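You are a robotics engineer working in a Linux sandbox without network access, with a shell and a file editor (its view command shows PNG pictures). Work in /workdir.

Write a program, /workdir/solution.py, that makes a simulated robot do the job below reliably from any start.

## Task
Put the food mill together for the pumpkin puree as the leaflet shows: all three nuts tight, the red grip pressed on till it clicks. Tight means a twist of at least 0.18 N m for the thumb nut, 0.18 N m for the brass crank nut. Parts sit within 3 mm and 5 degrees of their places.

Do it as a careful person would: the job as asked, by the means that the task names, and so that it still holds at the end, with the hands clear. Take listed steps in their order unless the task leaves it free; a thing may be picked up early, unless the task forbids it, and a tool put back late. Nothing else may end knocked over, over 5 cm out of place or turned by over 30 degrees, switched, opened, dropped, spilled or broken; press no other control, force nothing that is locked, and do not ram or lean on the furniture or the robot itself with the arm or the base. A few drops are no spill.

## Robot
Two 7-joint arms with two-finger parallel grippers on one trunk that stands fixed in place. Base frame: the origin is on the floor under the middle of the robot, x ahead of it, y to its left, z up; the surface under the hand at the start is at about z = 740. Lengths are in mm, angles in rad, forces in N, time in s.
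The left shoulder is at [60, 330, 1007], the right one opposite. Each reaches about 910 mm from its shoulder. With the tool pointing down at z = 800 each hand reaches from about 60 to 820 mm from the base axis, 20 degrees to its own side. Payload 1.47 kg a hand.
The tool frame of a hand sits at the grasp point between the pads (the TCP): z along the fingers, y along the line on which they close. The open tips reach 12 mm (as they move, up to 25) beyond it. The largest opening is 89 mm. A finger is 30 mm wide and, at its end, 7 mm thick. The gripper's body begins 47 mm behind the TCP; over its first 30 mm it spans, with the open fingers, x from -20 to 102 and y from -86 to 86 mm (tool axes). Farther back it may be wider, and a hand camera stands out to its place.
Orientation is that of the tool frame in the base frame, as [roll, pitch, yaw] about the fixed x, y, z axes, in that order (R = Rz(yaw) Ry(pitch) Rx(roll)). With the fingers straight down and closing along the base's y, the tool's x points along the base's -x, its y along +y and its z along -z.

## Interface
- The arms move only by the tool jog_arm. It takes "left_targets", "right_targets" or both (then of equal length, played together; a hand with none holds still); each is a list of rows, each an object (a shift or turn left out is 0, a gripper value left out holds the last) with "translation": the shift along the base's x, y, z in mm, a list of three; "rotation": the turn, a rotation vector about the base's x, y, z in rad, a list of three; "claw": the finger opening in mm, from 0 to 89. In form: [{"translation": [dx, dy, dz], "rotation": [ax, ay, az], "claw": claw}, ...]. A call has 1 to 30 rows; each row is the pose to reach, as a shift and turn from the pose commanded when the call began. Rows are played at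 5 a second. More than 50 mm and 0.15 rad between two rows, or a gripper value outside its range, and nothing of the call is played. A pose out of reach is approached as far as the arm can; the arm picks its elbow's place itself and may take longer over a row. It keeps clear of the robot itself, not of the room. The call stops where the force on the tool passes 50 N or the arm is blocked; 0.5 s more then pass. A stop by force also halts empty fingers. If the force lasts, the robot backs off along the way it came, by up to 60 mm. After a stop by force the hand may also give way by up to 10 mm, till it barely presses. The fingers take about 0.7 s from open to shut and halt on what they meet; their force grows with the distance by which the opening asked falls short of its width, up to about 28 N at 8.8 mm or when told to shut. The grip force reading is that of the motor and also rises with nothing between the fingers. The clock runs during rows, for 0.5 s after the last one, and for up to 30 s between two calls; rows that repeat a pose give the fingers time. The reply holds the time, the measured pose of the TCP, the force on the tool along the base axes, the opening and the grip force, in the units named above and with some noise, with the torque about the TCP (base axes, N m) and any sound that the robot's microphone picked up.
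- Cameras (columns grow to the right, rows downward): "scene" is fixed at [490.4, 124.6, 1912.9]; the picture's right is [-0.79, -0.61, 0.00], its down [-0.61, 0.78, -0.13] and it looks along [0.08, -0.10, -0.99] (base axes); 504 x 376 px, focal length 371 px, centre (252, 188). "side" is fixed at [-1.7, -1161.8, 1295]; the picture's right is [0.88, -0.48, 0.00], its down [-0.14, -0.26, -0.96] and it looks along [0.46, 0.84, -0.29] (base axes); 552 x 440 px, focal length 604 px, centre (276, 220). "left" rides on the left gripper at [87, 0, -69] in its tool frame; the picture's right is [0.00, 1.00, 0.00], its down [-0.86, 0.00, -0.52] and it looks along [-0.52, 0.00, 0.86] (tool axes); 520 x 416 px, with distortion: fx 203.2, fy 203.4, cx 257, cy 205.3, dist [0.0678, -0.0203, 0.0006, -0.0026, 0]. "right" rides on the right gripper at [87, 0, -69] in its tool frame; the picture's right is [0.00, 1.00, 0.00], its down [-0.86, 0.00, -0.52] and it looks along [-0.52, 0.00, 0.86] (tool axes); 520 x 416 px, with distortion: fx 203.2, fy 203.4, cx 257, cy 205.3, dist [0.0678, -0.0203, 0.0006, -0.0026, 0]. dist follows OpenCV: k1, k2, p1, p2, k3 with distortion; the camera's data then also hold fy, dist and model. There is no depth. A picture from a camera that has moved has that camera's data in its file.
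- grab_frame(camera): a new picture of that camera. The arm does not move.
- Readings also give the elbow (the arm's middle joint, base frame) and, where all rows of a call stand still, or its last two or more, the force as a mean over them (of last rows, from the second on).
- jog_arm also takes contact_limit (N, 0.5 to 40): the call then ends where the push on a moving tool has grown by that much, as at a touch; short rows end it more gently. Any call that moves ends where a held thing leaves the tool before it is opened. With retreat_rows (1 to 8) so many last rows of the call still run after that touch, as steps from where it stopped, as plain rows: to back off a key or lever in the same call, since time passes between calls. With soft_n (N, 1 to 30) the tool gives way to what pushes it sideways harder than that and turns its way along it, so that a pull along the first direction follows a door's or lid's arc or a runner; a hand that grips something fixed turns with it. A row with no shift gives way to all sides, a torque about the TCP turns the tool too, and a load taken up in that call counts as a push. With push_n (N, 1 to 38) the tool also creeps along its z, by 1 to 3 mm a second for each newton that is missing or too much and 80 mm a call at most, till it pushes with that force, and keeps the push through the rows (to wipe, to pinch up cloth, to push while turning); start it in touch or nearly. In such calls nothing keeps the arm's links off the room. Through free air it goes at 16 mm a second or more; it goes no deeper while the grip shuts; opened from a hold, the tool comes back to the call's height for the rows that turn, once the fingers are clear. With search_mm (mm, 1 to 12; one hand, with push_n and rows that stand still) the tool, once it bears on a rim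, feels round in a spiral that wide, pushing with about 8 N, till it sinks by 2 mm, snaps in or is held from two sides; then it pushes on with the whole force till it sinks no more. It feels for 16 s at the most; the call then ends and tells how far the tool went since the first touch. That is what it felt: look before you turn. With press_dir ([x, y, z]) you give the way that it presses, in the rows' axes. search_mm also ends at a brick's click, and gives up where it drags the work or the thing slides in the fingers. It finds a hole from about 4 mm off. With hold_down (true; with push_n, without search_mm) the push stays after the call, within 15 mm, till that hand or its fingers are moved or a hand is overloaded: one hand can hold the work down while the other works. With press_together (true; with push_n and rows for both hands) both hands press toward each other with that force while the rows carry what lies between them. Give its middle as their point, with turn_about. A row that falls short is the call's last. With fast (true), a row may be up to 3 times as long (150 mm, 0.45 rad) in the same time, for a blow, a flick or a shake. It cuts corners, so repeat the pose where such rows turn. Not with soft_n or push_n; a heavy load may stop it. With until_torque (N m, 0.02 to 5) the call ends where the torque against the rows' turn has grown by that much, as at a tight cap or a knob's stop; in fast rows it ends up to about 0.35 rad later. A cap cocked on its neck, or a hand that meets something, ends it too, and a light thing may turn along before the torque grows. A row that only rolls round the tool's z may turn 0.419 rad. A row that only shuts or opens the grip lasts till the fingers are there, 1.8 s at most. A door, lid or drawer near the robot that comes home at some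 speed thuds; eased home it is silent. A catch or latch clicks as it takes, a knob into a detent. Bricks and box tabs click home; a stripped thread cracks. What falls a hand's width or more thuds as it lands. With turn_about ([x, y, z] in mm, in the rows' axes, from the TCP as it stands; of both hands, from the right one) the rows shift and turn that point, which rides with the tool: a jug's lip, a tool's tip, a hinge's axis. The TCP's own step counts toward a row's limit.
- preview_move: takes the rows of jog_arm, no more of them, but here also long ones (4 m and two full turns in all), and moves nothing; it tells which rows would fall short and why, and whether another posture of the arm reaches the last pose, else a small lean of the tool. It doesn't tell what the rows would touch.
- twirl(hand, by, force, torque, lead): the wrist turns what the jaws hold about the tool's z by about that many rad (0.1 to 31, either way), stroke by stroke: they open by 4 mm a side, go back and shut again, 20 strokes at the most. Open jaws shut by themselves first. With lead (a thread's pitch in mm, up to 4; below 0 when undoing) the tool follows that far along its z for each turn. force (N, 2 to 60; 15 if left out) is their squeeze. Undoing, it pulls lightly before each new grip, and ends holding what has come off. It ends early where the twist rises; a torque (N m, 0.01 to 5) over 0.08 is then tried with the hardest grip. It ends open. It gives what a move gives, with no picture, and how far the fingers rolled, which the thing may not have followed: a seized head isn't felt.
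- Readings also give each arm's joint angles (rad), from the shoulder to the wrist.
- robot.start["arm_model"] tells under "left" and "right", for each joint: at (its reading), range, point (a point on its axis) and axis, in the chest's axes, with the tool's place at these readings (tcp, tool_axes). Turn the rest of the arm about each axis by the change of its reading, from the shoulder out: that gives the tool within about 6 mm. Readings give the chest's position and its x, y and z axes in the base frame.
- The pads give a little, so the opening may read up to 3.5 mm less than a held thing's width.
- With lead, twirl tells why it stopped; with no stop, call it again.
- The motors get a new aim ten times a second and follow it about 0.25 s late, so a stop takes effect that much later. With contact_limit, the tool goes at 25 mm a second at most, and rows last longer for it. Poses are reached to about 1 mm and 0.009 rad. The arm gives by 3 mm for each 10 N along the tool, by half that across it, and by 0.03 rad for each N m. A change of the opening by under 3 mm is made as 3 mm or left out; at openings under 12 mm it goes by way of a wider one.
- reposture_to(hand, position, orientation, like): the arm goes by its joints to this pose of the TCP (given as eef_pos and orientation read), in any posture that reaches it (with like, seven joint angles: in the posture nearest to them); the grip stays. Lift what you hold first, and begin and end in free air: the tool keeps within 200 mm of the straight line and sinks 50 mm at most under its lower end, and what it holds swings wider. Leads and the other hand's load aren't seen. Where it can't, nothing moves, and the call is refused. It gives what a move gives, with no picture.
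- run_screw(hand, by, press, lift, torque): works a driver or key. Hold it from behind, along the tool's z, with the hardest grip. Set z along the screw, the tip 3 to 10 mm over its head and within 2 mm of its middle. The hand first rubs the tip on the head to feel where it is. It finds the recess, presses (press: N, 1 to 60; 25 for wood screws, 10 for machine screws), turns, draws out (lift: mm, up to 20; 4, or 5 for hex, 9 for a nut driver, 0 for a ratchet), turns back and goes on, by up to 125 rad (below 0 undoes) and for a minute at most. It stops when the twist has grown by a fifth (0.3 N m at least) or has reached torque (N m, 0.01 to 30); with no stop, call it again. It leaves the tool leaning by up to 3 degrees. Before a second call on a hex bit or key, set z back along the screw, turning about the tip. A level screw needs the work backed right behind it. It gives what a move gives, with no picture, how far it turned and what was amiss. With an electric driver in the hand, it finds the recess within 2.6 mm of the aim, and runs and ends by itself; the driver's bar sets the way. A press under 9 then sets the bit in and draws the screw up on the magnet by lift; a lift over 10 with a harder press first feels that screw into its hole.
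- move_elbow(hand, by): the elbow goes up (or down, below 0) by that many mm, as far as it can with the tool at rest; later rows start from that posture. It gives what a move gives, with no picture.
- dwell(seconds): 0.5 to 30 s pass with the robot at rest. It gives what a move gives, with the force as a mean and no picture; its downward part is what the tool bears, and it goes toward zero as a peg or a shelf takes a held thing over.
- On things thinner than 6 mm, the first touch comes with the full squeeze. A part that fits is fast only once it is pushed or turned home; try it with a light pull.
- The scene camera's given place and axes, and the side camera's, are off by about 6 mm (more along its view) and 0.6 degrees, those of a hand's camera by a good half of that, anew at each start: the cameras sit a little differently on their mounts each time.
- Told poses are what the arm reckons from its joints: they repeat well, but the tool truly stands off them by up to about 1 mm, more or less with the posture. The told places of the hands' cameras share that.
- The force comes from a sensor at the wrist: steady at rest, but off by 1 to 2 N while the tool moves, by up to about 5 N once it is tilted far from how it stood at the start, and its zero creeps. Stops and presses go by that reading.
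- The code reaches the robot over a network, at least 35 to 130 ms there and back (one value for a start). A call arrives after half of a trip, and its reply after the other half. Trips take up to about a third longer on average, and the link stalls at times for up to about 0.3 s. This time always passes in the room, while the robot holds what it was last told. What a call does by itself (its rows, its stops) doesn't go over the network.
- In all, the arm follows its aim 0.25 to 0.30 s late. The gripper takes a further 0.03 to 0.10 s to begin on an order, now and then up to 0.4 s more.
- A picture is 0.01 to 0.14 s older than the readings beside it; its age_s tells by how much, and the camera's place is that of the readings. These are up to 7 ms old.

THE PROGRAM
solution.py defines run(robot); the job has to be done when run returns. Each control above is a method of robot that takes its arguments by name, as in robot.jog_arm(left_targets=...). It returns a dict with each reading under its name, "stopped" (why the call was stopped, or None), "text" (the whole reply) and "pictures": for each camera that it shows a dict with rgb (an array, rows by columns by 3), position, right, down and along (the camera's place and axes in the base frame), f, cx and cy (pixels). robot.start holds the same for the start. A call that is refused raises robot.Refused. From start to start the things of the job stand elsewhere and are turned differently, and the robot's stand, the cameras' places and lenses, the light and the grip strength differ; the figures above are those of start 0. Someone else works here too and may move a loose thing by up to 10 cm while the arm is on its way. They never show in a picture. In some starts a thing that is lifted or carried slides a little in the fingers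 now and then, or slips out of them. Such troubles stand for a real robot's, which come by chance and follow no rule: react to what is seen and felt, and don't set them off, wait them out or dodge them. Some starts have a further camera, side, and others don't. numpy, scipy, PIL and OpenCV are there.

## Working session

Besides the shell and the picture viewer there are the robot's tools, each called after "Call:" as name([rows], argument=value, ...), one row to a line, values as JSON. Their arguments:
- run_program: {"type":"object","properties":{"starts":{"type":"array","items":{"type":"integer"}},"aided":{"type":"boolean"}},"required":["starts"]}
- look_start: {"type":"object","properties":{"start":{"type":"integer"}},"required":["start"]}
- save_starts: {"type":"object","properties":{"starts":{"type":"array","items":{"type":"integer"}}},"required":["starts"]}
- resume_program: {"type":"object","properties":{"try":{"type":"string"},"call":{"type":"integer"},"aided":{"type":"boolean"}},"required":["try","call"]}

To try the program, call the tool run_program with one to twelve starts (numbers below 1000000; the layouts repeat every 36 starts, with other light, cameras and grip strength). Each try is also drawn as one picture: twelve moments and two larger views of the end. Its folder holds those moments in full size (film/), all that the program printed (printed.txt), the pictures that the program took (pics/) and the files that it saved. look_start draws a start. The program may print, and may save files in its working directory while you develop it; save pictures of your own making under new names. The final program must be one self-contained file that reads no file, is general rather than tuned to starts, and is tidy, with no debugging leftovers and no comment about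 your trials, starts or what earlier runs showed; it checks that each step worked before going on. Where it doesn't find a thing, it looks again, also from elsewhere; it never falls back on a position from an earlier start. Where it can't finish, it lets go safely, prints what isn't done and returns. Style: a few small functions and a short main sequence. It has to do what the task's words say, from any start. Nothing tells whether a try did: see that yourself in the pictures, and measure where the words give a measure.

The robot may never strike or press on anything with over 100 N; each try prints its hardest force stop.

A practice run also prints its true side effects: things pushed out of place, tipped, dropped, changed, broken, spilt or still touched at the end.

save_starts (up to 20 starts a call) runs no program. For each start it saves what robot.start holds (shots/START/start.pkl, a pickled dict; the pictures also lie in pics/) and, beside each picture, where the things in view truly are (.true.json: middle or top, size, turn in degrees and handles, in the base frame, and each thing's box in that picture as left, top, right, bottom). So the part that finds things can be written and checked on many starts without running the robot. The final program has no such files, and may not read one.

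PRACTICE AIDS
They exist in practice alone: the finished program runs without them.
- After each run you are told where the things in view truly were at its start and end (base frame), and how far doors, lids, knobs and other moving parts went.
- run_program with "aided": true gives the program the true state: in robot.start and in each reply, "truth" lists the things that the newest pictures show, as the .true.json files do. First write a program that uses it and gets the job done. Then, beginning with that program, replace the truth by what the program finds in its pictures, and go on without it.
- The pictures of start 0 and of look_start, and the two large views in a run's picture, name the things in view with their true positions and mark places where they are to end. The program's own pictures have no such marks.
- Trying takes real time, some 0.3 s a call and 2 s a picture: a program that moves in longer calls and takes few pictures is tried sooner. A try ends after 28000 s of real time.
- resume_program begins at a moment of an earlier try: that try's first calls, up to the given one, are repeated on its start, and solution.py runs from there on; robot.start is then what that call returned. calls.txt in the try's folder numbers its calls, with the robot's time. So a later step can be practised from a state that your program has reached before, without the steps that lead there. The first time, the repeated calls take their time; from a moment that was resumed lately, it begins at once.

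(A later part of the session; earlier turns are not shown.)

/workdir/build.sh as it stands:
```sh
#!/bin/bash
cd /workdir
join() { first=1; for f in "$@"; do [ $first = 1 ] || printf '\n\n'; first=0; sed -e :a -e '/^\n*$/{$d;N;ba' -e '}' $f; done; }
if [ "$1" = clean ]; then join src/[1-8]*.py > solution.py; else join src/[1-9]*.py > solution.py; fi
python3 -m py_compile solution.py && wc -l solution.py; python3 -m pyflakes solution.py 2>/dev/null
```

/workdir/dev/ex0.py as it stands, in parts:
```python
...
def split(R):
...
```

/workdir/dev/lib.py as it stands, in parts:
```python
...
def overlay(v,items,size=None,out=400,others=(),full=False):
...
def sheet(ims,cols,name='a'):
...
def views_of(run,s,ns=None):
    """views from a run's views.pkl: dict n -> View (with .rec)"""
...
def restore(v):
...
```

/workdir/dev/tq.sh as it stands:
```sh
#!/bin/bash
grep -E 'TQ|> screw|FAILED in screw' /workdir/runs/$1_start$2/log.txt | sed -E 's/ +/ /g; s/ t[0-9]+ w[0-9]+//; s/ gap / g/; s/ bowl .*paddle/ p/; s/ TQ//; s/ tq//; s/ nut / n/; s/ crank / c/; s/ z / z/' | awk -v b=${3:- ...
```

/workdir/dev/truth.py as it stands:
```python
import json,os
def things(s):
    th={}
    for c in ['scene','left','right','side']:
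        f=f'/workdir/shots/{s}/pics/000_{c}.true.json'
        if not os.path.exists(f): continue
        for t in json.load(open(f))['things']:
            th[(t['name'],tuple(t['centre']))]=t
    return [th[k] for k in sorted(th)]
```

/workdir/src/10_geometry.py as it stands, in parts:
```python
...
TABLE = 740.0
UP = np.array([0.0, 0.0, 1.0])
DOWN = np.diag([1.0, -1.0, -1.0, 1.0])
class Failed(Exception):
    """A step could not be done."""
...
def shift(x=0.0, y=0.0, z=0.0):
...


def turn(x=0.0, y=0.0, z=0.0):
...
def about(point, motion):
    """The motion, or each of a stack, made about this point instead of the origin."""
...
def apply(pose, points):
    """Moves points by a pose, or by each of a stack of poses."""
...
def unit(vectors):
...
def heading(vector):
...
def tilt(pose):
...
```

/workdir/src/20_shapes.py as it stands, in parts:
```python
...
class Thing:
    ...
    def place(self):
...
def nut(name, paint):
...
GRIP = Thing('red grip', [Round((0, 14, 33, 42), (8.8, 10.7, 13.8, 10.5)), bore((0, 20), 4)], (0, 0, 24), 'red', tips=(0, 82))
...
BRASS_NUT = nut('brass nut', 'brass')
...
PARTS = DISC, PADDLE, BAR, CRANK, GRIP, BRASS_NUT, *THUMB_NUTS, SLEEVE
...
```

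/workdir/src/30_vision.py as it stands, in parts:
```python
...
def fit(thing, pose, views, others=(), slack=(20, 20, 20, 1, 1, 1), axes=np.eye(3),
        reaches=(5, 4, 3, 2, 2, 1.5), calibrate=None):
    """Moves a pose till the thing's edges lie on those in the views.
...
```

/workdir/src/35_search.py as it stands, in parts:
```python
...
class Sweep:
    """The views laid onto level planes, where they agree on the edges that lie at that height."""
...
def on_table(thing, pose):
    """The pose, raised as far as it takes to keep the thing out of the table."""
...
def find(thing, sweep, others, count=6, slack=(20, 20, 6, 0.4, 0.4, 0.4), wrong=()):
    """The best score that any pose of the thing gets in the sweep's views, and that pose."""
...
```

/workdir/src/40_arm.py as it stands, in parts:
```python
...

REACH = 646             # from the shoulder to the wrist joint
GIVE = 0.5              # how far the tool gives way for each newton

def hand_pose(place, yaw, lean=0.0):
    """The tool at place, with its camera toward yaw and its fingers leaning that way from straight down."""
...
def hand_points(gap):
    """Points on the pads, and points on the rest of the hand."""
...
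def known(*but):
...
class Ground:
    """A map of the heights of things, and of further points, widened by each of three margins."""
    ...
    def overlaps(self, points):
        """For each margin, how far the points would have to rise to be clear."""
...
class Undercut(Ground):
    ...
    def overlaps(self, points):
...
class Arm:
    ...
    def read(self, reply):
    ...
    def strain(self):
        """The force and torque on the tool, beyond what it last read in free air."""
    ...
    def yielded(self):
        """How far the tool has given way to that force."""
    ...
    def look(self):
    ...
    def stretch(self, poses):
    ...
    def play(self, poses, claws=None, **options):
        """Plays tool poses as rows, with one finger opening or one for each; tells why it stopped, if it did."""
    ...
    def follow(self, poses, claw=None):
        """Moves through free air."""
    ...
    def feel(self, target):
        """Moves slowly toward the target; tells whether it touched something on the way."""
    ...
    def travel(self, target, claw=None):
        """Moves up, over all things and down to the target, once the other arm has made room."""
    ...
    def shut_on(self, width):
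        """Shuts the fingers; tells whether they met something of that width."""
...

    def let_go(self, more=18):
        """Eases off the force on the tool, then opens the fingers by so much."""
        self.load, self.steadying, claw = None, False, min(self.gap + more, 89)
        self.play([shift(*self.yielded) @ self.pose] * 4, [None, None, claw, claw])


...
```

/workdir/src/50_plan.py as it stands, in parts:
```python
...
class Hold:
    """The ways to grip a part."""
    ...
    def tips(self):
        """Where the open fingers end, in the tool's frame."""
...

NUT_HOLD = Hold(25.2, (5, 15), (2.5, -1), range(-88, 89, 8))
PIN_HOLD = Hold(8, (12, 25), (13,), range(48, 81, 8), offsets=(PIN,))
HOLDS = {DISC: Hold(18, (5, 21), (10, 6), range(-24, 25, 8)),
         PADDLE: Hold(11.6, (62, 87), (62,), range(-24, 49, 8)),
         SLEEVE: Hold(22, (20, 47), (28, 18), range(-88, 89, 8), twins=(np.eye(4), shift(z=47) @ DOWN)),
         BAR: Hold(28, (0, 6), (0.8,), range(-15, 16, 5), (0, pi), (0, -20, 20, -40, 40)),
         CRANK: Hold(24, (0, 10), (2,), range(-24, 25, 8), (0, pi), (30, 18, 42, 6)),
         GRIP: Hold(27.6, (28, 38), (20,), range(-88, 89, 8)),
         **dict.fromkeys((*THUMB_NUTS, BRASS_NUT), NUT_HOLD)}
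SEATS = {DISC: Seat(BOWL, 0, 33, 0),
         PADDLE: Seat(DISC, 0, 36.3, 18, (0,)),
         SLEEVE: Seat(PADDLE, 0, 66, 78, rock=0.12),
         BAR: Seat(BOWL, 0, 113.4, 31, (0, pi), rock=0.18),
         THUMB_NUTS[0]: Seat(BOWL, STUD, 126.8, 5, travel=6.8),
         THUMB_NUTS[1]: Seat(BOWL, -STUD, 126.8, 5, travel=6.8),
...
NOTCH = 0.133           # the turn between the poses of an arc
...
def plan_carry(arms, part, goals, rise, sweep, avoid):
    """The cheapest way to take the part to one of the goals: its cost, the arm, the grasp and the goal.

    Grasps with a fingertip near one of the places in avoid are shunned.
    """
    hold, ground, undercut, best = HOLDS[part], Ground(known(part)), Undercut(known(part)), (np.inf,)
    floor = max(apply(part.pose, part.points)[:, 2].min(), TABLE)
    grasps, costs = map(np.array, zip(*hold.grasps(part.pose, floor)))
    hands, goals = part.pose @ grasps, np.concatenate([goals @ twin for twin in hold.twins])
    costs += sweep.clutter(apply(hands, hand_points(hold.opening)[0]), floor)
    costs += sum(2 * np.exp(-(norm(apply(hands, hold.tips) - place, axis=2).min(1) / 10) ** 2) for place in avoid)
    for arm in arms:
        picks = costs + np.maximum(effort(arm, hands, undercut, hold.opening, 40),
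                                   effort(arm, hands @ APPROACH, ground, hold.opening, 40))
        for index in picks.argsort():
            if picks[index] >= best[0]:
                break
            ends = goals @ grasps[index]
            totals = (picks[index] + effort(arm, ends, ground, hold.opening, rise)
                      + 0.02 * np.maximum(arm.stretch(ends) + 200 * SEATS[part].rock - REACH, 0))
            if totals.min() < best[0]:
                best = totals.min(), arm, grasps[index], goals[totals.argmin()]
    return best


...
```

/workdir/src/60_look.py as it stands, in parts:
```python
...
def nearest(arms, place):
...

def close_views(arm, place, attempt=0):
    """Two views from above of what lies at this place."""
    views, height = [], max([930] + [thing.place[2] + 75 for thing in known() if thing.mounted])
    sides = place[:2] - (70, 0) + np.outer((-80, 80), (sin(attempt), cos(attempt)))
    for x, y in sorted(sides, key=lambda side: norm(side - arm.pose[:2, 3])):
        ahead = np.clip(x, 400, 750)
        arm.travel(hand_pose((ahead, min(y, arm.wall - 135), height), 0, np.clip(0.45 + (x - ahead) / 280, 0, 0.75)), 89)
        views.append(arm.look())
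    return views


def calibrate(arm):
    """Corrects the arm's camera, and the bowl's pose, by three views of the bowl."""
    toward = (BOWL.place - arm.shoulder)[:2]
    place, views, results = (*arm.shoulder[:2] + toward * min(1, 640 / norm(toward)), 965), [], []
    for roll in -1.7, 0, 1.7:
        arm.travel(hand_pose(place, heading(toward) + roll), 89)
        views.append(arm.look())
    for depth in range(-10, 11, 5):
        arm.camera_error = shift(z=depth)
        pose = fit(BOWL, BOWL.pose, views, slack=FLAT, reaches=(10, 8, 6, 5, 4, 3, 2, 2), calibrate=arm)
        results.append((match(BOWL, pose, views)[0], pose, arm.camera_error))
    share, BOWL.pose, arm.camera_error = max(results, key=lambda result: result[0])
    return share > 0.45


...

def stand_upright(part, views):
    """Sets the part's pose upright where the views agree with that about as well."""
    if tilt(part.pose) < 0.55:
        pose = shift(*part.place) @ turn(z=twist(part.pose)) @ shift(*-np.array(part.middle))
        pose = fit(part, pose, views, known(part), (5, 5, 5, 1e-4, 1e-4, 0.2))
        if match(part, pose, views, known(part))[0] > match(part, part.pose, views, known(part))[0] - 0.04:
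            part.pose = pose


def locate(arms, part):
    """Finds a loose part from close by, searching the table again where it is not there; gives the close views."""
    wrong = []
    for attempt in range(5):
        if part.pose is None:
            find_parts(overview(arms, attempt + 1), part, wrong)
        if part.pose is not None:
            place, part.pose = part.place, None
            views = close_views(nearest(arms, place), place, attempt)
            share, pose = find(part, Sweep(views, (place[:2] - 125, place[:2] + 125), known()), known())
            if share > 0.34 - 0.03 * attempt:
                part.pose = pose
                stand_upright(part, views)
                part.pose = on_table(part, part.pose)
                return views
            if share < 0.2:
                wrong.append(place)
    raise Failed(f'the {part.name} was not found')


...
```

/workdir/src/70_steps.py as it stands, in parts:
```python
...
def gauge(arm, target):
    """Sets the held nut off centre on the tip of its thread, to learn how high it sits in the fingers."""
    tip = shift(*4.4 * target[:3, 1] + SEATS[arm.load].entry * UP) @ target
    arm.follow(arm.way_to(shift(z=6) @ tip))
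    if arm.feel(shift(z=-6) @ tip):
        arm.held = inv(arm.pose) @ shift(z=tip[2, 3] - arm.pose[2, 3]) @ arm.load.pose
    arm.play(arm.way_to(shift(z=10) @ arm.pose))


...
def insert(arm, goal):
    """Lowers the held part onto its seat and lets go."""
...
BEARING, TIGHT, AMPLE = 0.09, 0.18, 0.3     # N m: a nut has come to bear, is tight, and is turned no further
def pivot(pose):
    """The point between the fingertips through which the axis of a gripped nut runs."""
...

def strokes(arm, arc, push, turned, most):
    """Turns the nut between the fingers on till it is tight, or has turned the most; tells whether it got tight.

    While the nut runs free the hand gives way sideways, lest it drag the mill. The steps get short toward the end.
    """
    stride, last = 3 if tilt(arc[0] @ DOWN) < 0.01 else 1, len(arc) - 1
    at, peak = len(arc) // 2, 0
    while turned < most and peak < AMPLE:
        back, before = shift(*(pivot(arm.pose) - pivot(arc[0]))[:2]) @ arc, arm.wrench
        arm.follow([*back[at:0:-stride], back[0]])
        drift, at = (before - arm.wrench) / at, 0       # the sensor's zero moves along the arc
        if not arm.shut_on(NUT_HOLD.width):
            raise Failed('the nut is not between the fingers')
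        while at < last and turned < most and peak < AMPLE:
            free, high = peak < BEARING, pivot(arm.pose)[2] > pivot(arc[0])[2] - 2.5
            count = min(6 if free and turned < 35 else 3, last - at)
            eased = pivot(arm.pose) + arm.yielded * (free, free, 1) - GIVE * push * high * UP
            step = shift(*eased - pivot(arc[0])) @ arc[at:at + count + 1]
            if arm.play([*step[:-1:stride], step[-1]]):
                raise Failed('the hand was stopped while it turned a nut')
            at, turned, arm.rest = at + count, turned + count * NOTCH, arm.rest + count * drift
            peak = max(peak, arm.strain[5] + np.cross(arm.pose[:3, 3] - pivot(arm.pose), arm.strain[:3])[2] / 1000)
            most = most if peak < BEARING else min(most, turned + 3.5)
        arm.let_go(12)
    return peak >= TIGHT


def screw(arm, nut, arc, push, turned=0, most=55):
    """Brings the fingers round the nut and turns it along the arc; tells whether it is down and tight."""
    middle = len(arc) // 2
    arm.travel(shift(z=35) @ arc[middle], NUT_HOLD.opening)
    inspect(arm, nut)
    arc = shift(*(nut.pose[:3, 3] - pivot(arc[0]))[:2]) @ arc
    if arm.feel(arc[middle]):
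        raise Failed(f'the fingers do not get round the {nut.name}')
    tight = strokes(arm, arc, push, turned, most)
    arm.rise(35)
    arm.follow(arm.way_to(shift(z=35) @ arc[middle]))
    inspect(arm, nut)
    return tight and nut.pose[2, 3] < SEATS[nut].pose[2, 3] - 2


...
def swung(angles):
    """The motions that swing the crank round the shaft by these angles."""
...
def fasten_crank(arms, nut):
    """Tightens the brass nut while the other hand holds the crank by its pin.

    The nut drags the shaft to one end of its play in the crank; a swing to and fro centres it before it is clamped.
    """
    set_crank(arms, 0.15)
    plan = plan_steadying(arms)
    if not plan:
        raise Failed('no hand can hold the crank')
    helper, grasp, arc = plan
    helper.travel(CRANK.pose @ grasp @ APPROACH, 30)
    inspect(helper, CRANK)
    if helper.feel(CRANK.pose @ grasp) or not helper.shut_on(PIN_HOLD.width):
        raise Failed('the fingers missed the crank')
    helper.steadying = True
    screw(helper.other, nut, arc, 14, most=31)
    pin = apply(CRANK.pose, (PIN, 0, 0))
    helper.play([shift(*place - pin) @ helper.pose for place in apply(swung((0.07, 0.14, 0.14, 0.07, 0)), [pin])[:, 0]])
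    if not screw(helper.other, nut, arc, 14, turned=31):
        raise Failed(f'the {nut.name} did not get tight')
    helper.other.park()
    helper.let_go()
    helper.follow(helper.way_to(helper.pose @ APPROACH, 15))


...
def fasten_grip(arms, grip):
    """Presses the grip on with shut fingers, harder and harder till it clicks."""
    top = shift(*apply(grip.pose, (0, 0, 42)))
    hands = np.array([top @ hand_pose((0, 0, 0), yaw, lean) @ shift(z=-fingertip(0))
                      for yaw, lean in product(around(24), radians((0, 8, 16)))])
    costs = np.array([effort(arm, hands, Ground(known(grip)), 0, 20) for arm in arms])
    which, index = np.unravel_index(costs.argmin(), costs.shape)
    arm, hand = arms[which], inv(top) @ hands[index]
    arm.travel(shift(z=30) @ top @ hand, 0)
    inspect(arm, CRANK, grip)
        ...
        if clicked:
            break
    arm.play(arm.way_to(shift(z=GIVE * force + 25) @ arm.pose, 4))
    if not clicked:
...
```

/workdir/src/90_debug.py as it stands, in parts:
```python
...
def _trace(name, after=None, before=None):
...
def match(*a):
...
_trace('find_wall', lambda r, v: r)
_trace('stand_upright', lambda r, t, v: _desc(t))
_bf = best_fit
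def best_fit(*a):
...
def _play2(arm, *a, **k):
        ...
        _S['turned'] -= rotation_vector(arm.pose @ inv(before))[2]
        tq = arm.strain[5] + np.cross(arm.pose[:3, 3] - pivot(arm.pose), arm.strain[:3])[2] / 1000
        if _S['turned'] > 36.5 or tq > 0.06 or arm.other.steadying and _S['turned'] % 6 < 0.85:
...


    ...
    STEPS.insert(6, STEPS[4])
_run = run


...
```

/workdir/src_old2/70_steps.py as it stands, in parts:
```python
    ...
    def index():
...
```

```bash
cd /workdir; export OMP_NUM_THREADS=1; python3 - <<'EOF'
def sub(path, old, new):
    s = open(path).read()
    assert s.count(old) == 1, (path, old, s.count(old))
    open(path, 'w').write(s.replace(old, new))
s = open('src/60_look.py').read()
a, b = s.index('def stand_upright('), s.index('def locate(')
s = s[:a] + '''def settle(part, views):
    """Sets the part's pose upright or lying, if it is nearly so and the views agree with that about as well."""
    others, lean = known(part), tilt(part.pose)
    tip = radians(part.tips[-1]) if lean > 1 else 0
    if abs(tip - lean) < 0.55:
        pose = about(part.place, turn(*unit(np.cross(UP, part.pose[:3, 2])) * (tip - lean))) @ part.pose
        lowered = shift(z=TABLE - apply(pose, part.points)[:, 2].min()) @ pose
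        share, pose = best_fit(part, [pose, lowered], views, others, (5, 5, 5, 1e-4, 1e-4, 0.2))
        if share > match(part, part.pose, views, others)[0] - 0.04:
            part.pose = pose
    part.pose = on_table(part, part.pose)


''' + s[b:]
open('src/60_look.py', 'w').write(s)
sub('src/60_look.py', '''                stand_upright(part, views)
                part.pose = on_table(part, part.pose)
''', '''                settle(part, views)
''')
sub('src/90_debug.py', "_trace('stand_upright'", "_trace('settle'")
sub('src/50_plan.py', "NUT_HOLD = Hold(25.2, (5, 15), (2.5, -1), range(-88, 89, 8))", "NUT_HOLD = Hold(25.2, (5, 15), (2.5, -1), range(-120, 121, 8))")
sub('src/50_plan.py', "GRIP: Hold(27.6, (28, 38), (20,), range(-88, 89, 8)),", "GRIP: Hold(27.6, (28, 38), (20,), range(-120, 121, 8)),")
sub('src/50_plan.py', "arm.stretch(ends) + 200 * SEATS[part].rock - REACH", "arm.stretch(ends) + 25 + 100 * SEATS[part].rock - REACH")
sub('src/70_steps.py', "    if arm.feel(shift(z=-6) @ tip):", "    if arm.feel(shift(z=-10) @ tip):")
EOF
./build.sh; cat > dev/t7.py <<'EOF'
exec(open('/workdir/dev/lib.py').read())
import re
NM = {'sieve disc': 'sieve disc', 'paddle': 'mill paddle', 'cross bar': 'cross bar', 'crank': 'mill crank', 'red grip': 'crank grip',
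       'brass nut': 'brass crank nut', 'first thumb nut': 'thumb nut', 'second thumb nut': 'thumb nut', 'sleeve': 'bearing sleeve'}
CEN = {'sieve disc': (0, 0, 10.5), 'paddle': (0, 16, 54), 'cross bar': (0, 0, 3), 'crank': (33, 0, 12.5), 'red grip': (0, 0, 21), 'sleeve': (0, 0, 23.5)}
for f in sorted(sum([glob.glob('/workdir/runs/%s_start*/log.txt'%r) for r in sys.argv[2:]],[])):
    run,s=re.search(r'(\d+)_start(\d+)',f).groups()
    for l in open(f):
        m=re.search('(?:stand_upright|settle) (%s) .*ERR (.*)'%sys.argv[1],l)
        if m:
            if not re.search(r't(8|9|[2-7])\d\)',l): continue
            t=[t for t in PARTS if t.name==m.group(1)][0]
            n=int(l.split()[0]); V=views_of(run,s,range(n-4,n+8)); ks=[k for k in V if k<=n][-2:]; nx=[k for k in V if k>n]
            if not nx: continue
            restore(V[nx[0]]); place=t.place; views=[V[k] for k in ks]; t.pose=None
            sh,t.pose=find(t,Sweep(views,(place[:2]-125,place[:2]+125),known()),known()); t0=np.degrees(tilt(t.pose)); c0=apply(t.pose,CEN.get(t.name,(0,0,7.5))); settle(t,views)
            c=apply(t.pose,CEN.get(t.name,(0,0,7.5)))
            T=min(V[n].rec['truth'][NM[t.name]],key=lambda x:norm(c-x['centre']))
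            print(run,s,n,t.name[:5],'%.2f>%.2f t%.0f>%.0f'%(sh,match(t,t.pose,views,known(t))[0],t0,np.degrees(tilt(t.pose))),(c0-T['centre']).round(1),(c-T['centre']).round(1),'true z%d t%d'%(T['centre'][2],T['tilt']),flush=True)
EOF
time python3 dev/t7.py 'brass nut|first thumb nut|second thumb nut|red grip|sleeve' 024 025
```

```text
1836 solution.py
024 37 133 sleev 0.63>0.63 t90>90 [-1.5 -1.9  0.5] [-1.5 -1.8  1. ] true z750 t90
024 43 808 red g 0.53>0.53 t98>82 [-0.8  2.1 -3.9] [-1.5  1.1 -0.8] true z753 t83
024 45 622 red g 0.57>0.57 t93>82 [-1.   0.2 -1.8] [-0.8  0.5 -0.4] true z753 t83
024 63 567 red g 0.58>0.56 t79>82 [ 0.8 -1.2  2.3] [ 0.6 -1.6  2.8] true z753 t83
024 70 88 sleev 0.76>0.70 t90>90 [ 0.2 -0.4 -0.9] [ 0.3 -0.4  0.9] true z750 t90
024 70 269 secon 0.74>0.70 t39>39 [ 0.3 -0.5 -2.6] [ 0.3 -0.5 -1.1] true z751 t37
024 70 610 red g 0.51>0.48 t79>82 [-0.8  1.6 -2.2] [-0.9  1.5 -1.1] true z753 t83
025 37 89 sleev 0.66>0.62 t91>90 [-1.8 -2.3 -0.4] [-1.8 -2.2  1. ] true z750 t90
025 37 312 secon 0.76>0.76 t33>33 [-1.7 -1.5 -0.6] [-1.7 -1.5 -0.5] true z750 t30
025 37 682 red g 0.60>0.59 t83>82 [ 0.3 -0.6  0.1] [ 0.5 -0.3 -0.1] true z753 t83
025 40 415 brass 0.39>0.39 t75>75 [-1.5 -0.8  9.1] [-1.5 -0.8  9.1] true z752 t90
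025 40 435 brass 0.38>0.35 t78>78 [-0.8  2.8 -1.2] [-0.8  2.8  0.8] true z752 t90
025 40 453 brass 0.45>0.43 t89>90 [-0.3  0.4 -0.6] [-0.3  0.3  0.6] true z752 t90
025 40 470 brass 0.39>0.39 t82>90 [-0.1  1.8 -0.6] [-0.1  0.5  0.6] true z752 t90
025 40 486 brass 0.45>0.44 t89>90 [-0.2  0.3 -0.3] [-0.2  0.3  0.6] true z752 t90
025 41 163 first 0.71>0.68 t32>32 [ 1.  -0.5 -2. ] [ 1.  -0.5 -0.5] true z750 t31
025 43 671 red g 0.51>0.52 t99>82 [-1.   2.7 -3.3] [-2.   1.1 -0.1] true z753 t83
025 44 748 red g 0.57>0.55 t78>82 [-1.2  0.7  1.8] [-1.4  0.5  3. ] true z753 t83
025 45 710 red g 0.59>0.58 t79>82 [-0.6  1.3  0.2] [-0.7  1.2  0.4] true z753 t83
025 46 412 brass 0.47>0.39 t78>78 [ 0.6 -1.8 -2.2] [ 0.6 -1.8  0.8] true z752 t90
025 46 429 brass 0.48>0.46 t79>79 [ 0.1 -1.9 -0.9] [ 0.1 -1.9  0.8] true z752 t90
025 46 455 brass 0.46>0.43 t91>90 [-0.1  1.5 -1.7] [-0.2  1.5  0.6] true z752 t90
025 46 689 red g 0.63>0.58 t88>88 [-0.1 -1.  -3.3] [-0.1 -1.  -0. ] true z753 t84
025 52 257 secon 0.72>0.71 t24>24 [-1.   1.7 -1.1] [-1.   1.7 -0.7] true z750 t23
025 52 683 red g 0.59>0.57 t92>92 [-0.5  0.3 -0.7] [-0.5  0.3  0.7] true z753 t84
real	0m31.356s
user	0m30.899s
sys	0m0.304s
```

```bash
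cd /workdir; export OMP_NUM_THREADS=1; cat > dev/t8.py <<'EOF'
exec(open('/workdir/dev/lib.py').read())
ims=[]
for s,ns,nx,c,yaw in (40,(413,415),417,(599,-156,752.4),90),(46,(410,412),415,(786,-370,752.4),0):
    V=views_of('025',s,[*ns,nx]); restore(V[nx]); t=BRASS_NUT; views=[V[n] for n in ns]; o=known(t)
    d=heading(t.pose[:3,2]); print(np.degrees(d))
    R=[]
    for a in radians(np.arange(-20,21,5)):
        p=shift(*c)@turn(z=d+a)@turn(y=pi/2)@shift(z=-7.5)
        p=fit(t,p,views,o,(5,5,1,1e-4,1e-4,.2)); R.append((match(t,p,views,o)[0],p)); print('%.2f'%R[-1][0],apply(p,(0,0,7.5)),np.degrees(heading(p[:3,2])).round())
    p=max(R,key=lambda r:r[0])[1]
    ims+=[overlay(v,[(t,M)],size=45,others=o) for M in (t.pose,p) for v in views]
sheet(ims,4)
EOF
python3 dev/t8.py
```

```text
98.69406982098981
0.37 [ 598.52 -155.5   751.68] 98.0
0.36 [ 598.52 -155.5   751.64] 98.0
0.36 [ 598.55 -155.48  751.65] 98.0
0.36 [ 598.59 -155.46  751.63] 98.0
0.37 [ 598.61 -155.39  751.65] 99.0
0.38 [ 598.65 -155.34  751.62] 100.0
0.37 [ 598.72 -155.23  751.72] 101.0
0.37 [ 598.8  -155.15  751.82] 102.0
0.33 [ 598.78 -154.81  752.14] 106.0
102.41876259899998
0.24 [ 785.52 -371.15  751.48] 74.0
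0.25 [ 785.6  -371.29  751.58] 78.0
0.29 [ 785.95 -371.7   751.98] 86.0
0.34 [ 785.9  -372.72  753.43] 98.0
0.34 [ 785.98 -372.74  753.48] 99.0
0.29 [ 786.81 -371.9   752.04] 113.0
0.24 [ 786.55 -371.5   751.87] 120.0
0.20 [ 786.26 -370.78  751.84] 125.0
0.21 [ 786.33 -370.7   751.79] 126.0
```

View /workdir/v/a.png

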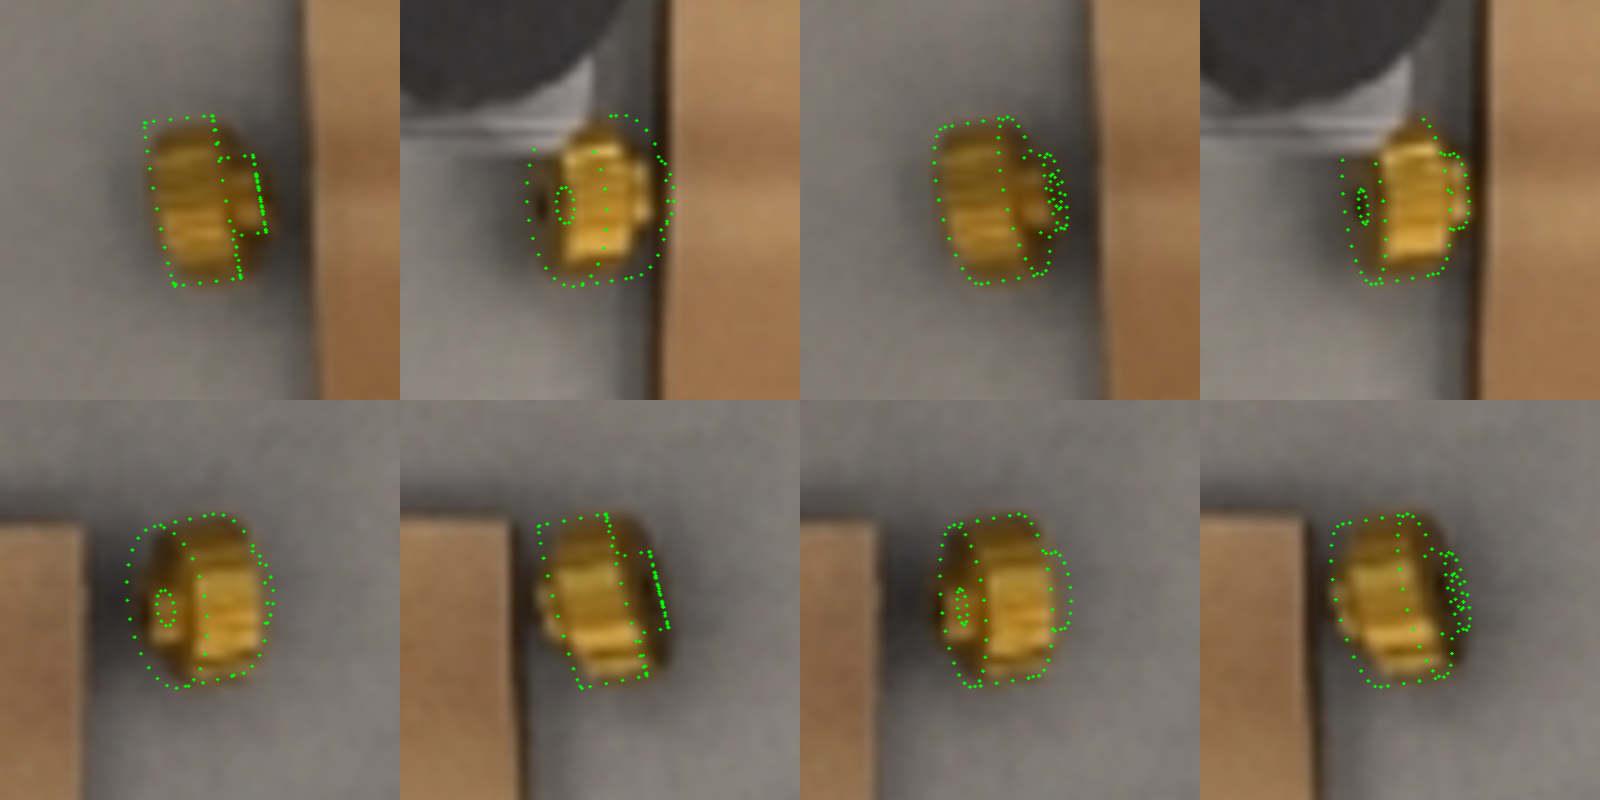

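```bash
cd /workdir; for s in 37 43 45 52 40 46 44 41; do awk '/> fasten_bar/{on=1} /> assemble (crank|second)/{on=0} on' runs/025_start$s/log.txt | awk -v s=$s '/> screw/{printf "\n%s %s %s/%s: ", s,substr($6,1,1),$8,$10; p=""} /TQ/{ if ($5>36.4) {d=(p==""?0:(p-$13+540)%360-180); printf "%.2f(%d) ", $7,d; p=$13; e=$5} else n++} /= screw/{printf "end %s early %d",e,n; n=0}'; done; echo
```

```text
37 r 37/0: 0.02(0) 0.01(23) 0.02(22) 0.05(23) 0.12(22) 0.36(17) end 38.67 early 0
37 l 37/0: 0.02(0) 0.03(22) 0.01(24) 0.03(22) 0.04(23) 0.16(18) 0.46(20) end 39.09 early 0
43 r 37/0: -0.01(0) 0.01(22) 0.03(23) 0.02(23) 0.08(23) 0.15(18) 0.47(20) end 39.08 early 0
43 l 37/0: 0.00(0) 0.01(23) 0.01(23) 0.02(23) 0.19(22) 0.31(17) end 38.68 early 0
45 r 37/0: 0.02(0) 0.03(23) 0.01(23) 0.06(23) 0.25(22) 0.46(16) end 38.68 early 0
45 l 37/0: 0.02(0) 0.02(23) 0.03(22) 0.05(23) 0.22(23) 0.45(16) end 38.69 early 0
52 r 37/0: 0.03(0) 0.03(23) 0.03(23) 0.04(22) 0.14(23) 0.36(17) end 38.69 early 0
52 l 37/0: -0.00(0) 0.02(23) -0.01(22) 0.04(18) 0.27(22) 0.47(16) end 38.66 early 0
40 r 37/0: -0.01(0) 0.02(23) 0.02(23) 0.03(23) 0.16(22) 0.36(17) end 38.66 early 0
40 l 37/0: -0.01(0) 0.00(23) -0.01(22) 0.04(23) 0.27(22) 0.53(15) end 38.68 early 0
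46 r 37/0: 0.01(0) -0.01(23) 0.00(23) 0.02(22) 0.13(23) 0.33(17) end 38.70 early 0
46 l 37/0: -0.01(0) 0.01(23) 0.02(22) 0.03(23) 0.11(23) 0.19(17) 0.41(18) end 39.12 early 0
44 r 37/0: -0.02(0) 0.03(23) 0.01(23) 0.06(22) 0.25(22) 0.44(16) end 38.67 early 0
44 l 37/0: 0.03(0) 0.00(23) -0.01(22) 0.06(24) 0.16(22) 0.42(16) end 38.66 early 0
41 r 37/0: -0.03(0) -0.01(23) 0.01(23) 0.03(23) 0.06(22) 0.21(18) 0.44(19) end 39.09 early 0
41 l 37/0: -0.01(0) 0.01(22) 0.03(23) 0.14(23) 0.37(22) end 38.28 early 0
```

```bash
cd /workdir; for s in 37 43 45 52 46 44; do awk '/> fasten_crank/{on=1} /> assemble red/{on=0} on' runs/025_start$s/log.txt | awk -v s=$s '/> screw/{printf "\n%s %s %s/%s: ", s,substr($6,1,1),$8,$10; p=""} /TQ/{r=$13-$(NF-2); d=(p==""?0:(p-r+540)%360-180); if ($7>0.085 && d<30 && d>-5) printf "%.1f:%.2f(%d) ", $5,$7,d; p=r}' | cut -c1-420; done; echo; awk '/> fasten_crank/{on=1} /> assemble red/{on=0} on' runs/025_start37/log.txt | grep -E " \. l |TQ" | tail -32 | head -28 | sed -E 's/ +/ /g; s/ q \[.*//; s/ t[0-9]+ w[0-9]+//; s/ bowl.*paddle/ p/' | cut -c1-140
```

```text
37 l 19/24: 
37 l 19/24: 37.4:0.09(22) 39.0:0.16(23) 39.4:0.14(23) 39.8:0.19(22) 40.1:0.16(22) 40.5:0.25(23) 40.9:0.22(18) 41.4:0.24(10) 42.1:0.31(1) 

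43 l 18/24: 
43 l 18/24: 36.3:0.12(23) 36.7:0.14(21) 37.1:0.12(7) 37.5:0.14(23) 37.8:0.15(16) 38.2:0.18(22) 38.6:0.26(22) 39.0:0.23(23) 39.4:0.31(23) 39.8:0.31(23) 40.0:0.25(14) 

45 l 24/0: 10.4:0.15(24) 10.8:0.10(23) 
45 l 24/0: 
45 l 24/0: 
45 l 23/0: 9.2:0.09(23) 9.6:0.10(23) 10.0:0.11(23) 10.4:0.14(22) 11.2:0.09(8) 11.6:0.40(1) 
45 l 23/0: 31.8:0.15(0) 32.2:0.43(-1) 

52 l 18/24: 
52 l 18/24: 
52 l 18/24: 1.2:0.18(23) 1.6:0.18(23) 2.0:0.27(22) 2.2:0.51(11) 
52 l 18/24: 31.8:0.27(0) 

46 l 13/8: 
46 l 13/8: 39.0:0.09(23) 39.3:0.10(20) 39.7:0.11(23) 40.1:0.16(23) 40.5:0.13(23) 40.9:0.16(20) 41.3:0.22(22) 41.7:0.29(23) 42.1:0.33(22) 

44 l 14/0: 
44 l 14/0: 
44 l 23/0: 
44 l 23/0: 
44 l 13/0: 14.8:0.11(18) 15.2:0.16(24) 15.6:0.20(21) 15.9:0.31(22) 
44 l 13/0: 31.8:0.20(0) 32.2:0.28(0) 32.6:0.27(0) 33.0:0.26(0) 33.4:0.18(0) 33.8:0.27(0) 34.2:0.20(0) 34.6:0.13(0) 35.0:0.19(-1) 35.4:0.31(1) 

 633 TQ 38.16 tq 0.08 gap 23.9 z 890.8 nut -176 p -93 crank -93
 634 . l 4 [662.7 -51.7 898.9] [ 178.7 -23.6 -108.8] F [-0.5, -0.1, -0.5] T [-0.06, -0.07, 0.02] g 35.3
 635 . l 20 [654.6 -60.6 906.3] [-179.7 -24. 27.6] F [-0.5, 0.1, 0.0] T [0.02, -0.12, -0.04] g 35.3
 636 . l 2 [654.6 -61.7 906.8] [-179.8 -23.9 27.6] F [0.5, -2.6, -0.1] T [0.01, -0.11, -0.04] g 23.9
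 637 . l 4 [655.6 -59.9 906.1] [-179.9 -24.3 5.4] F [-1.4, -0.5, 7.7] T [-0.01, -0.09, 0.03] g 23.9
 638 TQ 38.55 tq 0.07 gap 23.9 z 891.8 nut 164 p -94 crank -93
 639 . l 4 [655.9 -56.8 905.9] [179.8 -24.4 -17.5] F [-3.5, 1.7, 10.4] T [0.04, -0.16, 0.13] g 23.9
 640 TQ 38.95 tq 0.16 gap 23.9 z 891.6 nut 141 p -94 crank -93
 641 . l 4 [657.4 -54.2 905.4] [-179.9 -24. -40.6] F [-5.1, 3.5, 12.7] T [-0.05, -0.09, 0.12] g 23.9
 642 TQ 39.35 tq 0.14 gap 23.9 z 891.1 nut 118 p -94 crank -94
 643 . l 4 [659.5 -52.4 905.4] [-179.3 -23.9 -63.7] F [-2.2, 1.8, 12.6] T [-0.18, -0.08, 0.18] g 24.4
 644 TQ 39.75 tq 0.19 gap 24.4 z 891.1 nut 96 p -94 crank -94
 645 . l 4 [662.6 -51.5 904.7] [-179.9 -23.9 -86.3] F [-0.8, 1.2, 12.6] T [-0.06, 0.04, 0.16] g 24.4
 646 TQ 40.15 tq 0.16 gap 24.4 z 890.4 nut 73 p -95 crank -94
 647 . l 4 [665.6 -51.9 904.5] [-180. -23.7 -109.1] F [0.5, 1.6, 12.5] T [-0.14, 0.1, 0.26] g 24.4
 648 TQ 40.54 tq 0.25 gap 24.4 z 890.1 nut 50 p -95 crank -94
 649 . l 4 [662.7 -51.7 899.1] [ 179.5 -23.6 -109.7] F [-0.5, -0.2, -0.4] T [-0.05, -0.06, 0.02] g 36.3
 650 . l 20 [655. -61.2 905.5] [179.6 -23.8 28.1] F [-0.8, 0.0, -0.1] T [0.03, -0.17, -0.03] g 36.3
 651 . l 2 [654.9 -61.7 905.8] [179.5 -23.8 28.1] F [0.3, -2.1, -0.1] T [-0.06, -0.12, -0.07] g 23.9
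 652 . l 4 [655.4 -59.2 905.2] [-179.9 -24.4 5.8] F [-2.5, -0.4, 7.6] T [-0.07, -0.14, 0.19] g 24.4
 653 TQ 40.93 tq 0.22 gap 24.4 z 890.9 nut 31 p -96 crank -95
 654 . l 4 [656.7 -55.8 903.3] [-179.8 -24.1 -18.1] F [-2.9, -0.2, 8.4] T [0.02, -0.14, 0.21] g 26.0
 655 TQ 41.35 tq 0.24 gap 26.0 z 889.0 nut 21 p -96 crank -95
 656 . l 4 [658. -53.3 900.2] [-179.7 -24.2 -41. ] F [0.0, -1.0, 6.7] T [0.03, -0.24, -0.07] g 24.8
 657 TQ 41.74 tq -0.05 gap 24.8 z 885.9 nut 22 p -95 crank -94
 658 . l 4 [659.5 -50.1 899.5] [179.9 -23.7 -62.8] F [-0.1, 0.4, 3.1] T [-0.05, -0.14, 0.31] g 25.6
 659 TQ 42.13 tq 0.31 gap 25.6 z 885.1 nut 20 p -96 crank -95
 660 . l 4 [658.7 -51.3 897.6] [179.5 -23.2 -63.3] F [-0.9, 0.2, -0.2] T [-0.07, -0.17, 0.03] g 37.6
```

```bash
cd /workdir; export OMP_NUM_THREADS=1; python3 - <<'EOF'
def sub(path, old, new):
    s = open(path).read()
    assert s.count(old) == 1, (path, old, s.count(old))
    open(path, 'w').write(s.replace(old, new))
s = open('src/70_steps.py').read()
a, b = s.index('def strokes('), s.index('def screw(')
s = s[:a] + '''def tight(torques):
    """Whether the latest torques on a nut show that it is tight."""
    return torques[-1] >= AMPLE or sum(torque >= TIGHT for torque in torques[-10:]) >= 5


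def strokes(arm, arc, push, turned, most):
    """Turns the nut between the fingers on till it is tight, or has turned the most; tells whether it got tight.

    While the nut runs free the hand pushes on it and gives way sideways, lest it drag the mill.
    """
    stride, last = 3 if tilt(arc[0] @ DOWN) < 0.01 else 1, len(arc) - 1
    at, torques = len(arc) // 2, [0]
    while turned < most and not tight(torques):
        back, before = shift(*(pivot(arm.pose) - pivot(arc[0]))[:2]) @ arc, arm.wrench[5]
        arm.follow([*back[at:0:-stride], back[0]])
        drift, at, sunk = (before - arm.wrench[5]) / at, 0, 0       # the sensor's zero drifts along the arc
        if not arm.shut_on(NUT_HOLD.width):
            raise Failed('the nut is not between the fingers')
        while at < last and turned < most and not tight(torques):
            free, high = max(torques[-4:]) < BEARING, pivot(arm.pose)[2] > pivot(arc[0])[2] - 2.5
            count = min(6 if free and turned < 35 else 3, last - at)
            ease = GIVE * (arm.strain[:3] * (free, free, 1) - push * free * high * UP)
            step = shift(*pivot(arm.pose) + ease - pivot(arc[0])) @ arc[at:at + count + 1]
            if arm.play([*step[:-1:stride], step[-1]]):
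                raise Failed('the hand was stopped while it turned a nut')
            at, turned, sunk = at + count, turned + count * NOTCH, sunk - ease[2]
            torques.append(arm.strain[5] - drift * at + np.cross(arm.pose[:3, 3] - pivot(arm.pose), arm.strain[:3])[2] / 1000)
        arm.let_go(12, (*arm.yielded[:2], sunk))
    return tight(torques)


''' + s[b:]
open('src/70_steps.py', 'w').write(s)
sub('src/70_steps.py', "    tight = strokes(arm, arc, push, turned, most)\n", "    firm = strokes(arm, arc, push, turned, most)\n")
sub('src/70_steps.py', "    return tight and nut.pose", "    return firm and nut.pose")
sub('src/70_steps.py', "shift(z=GIVE * force + 25)", "shift(z=arm.yielded[2] + 25)")
sub('src/70_steps.py', "14, most=31)", "14, most=33)")
sub('src/70_steps.py', "14, turned=31)", "14, turned=33)")
sub('src/70_steps.py', "swung((0.07, 0.14, 0.14, 0.07, 0))", "swung((0.1, 0.19, 0.19, 0.1, 0))")
sub('src/40_arm.py', "GIVE = 0.5              # how far the tool gives way for each newton", "GIVE = np.array([0.5, 0.5, 0.7])    # how far the tool gives way for each newton")
sub('src/40_arm.py', "REACH = 646             # from", "REACH = 646                         # from")
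sub('src/40_arm.py', '''    def let_go(self, more=18):
        """Eases off the force on the tool, then opens the fingers by so much."""
''', '''    def let_go(self, more=18, ease=None):
        """Eases off the force on the tool, by a known shift or as far as it has yielded; then opens the fingers by so much."""
''')
sub('src/40_arm.py', "self.play([shift(*self.yielded) @ self.pose] * 4,", "self.play([shift(*ease or self.yielded) @ self.pose] * 4,")

s = open('src/60_look.py').read()
a, b = s.index('def close_views('), s.index('def calibrate(')
s = s[:a] + '''def close_views(arm, place, way=0, low=False):
    """Two views from above of what lies at this place, set apart across this heading."""
    views, height = [], 820 if low else max([930] + [thing.place[2] + 75 for thing in known() if thing.mounted])
    sides = place[:2] - (70, 0) + np.outer((-1, 1), (-sin(way), cos(way))) * (50 if low else 80)
    for x, y in sorted(sides, key=lambda side: norm(side - arm.pose[:2, 3])):
        ahead = np.clip(x, 400, 750)
        pose = hand_pose((ahead, min(y, arm.wall - 135), height), 0, np.clip(0.45 + (x - ahead) / 280, 0, 0.75))
        lack = Ground(known()).overlaps(apply(pose, np.vstack(hand_points(89))))[-1]
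        arm.travel(shift(z=max(lack + 15, 0)) @ pose, 89)
        views.append(arm.look())
    return views


''' + s[b:]
open('src/60_look.py', 'w').write(s)
sub('src/60_look.py', '''            views = close_views(nearest(arms, place), place, attempt)
            share, pose = find(part, Sweep(views, (place[:2] - 125, place[:2] + 125), known()), known())
''', '''            arm = nearest(arms, place)
            views = close_views(arm, place, attempt)
            share, pose = find_near(part, place, 125, views)
            if HOLDS[part] is NUT_HOLD and share > 0.15 and (share < 0.45 or tilt(pose) > 0.3):
                views += close_views(arm, pose[:3, 3], heading(pose[:3, 2]), low=True)      # its collar shows edge-on
                share, pose = find_near(part, pose[:3, 3], 30, views)
''')
sub('src/60_look.py', '''def settle(''', '''def find_near(part, place, reach, views):
    return find(part, Sweep(views, (place[:2] - reach, place[:2] + reach), known()), known())


def settle(''')
sub('src/90_debug.py', "        tq = arm.strain[5] +", "        tq = arm.strain[5] +")
sub('src/90_debug.py', "_run = run\n", '''_ONLY_LOCATE = True
if _ONLY_LOCATE:
    def assemble(arms, part, fasten):
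        if HOLDS[part] is NUT_HOLD:
            locate(arms, part)
            arms[0].look()
        if part is GRIP:
            raise Failed('enough')
_run = run
''')
EOF
./build.sh; python3 - <<'EOF'
import sys; sys.path.insert(0,'/workdir/dev')
from truth import things
for s in range(36):
    o=[(t['name'][:5],t['tilt']) for t in things(s) if 'nut' in t['name'] and t['tilt']>3]
    if o: print(s,o)
EOF
```

```text
1858 solution.py
4 [('brass', 90)]
5 [('thumb', 31)]
10 [('brass', 90)]
16 [('thumb', 24)]
25 [('thumb', 17)]
30 [('thumb', 52)]
32 [('brass', 15), ('thumb', 44)]
34 [('thumb', 37)]
```

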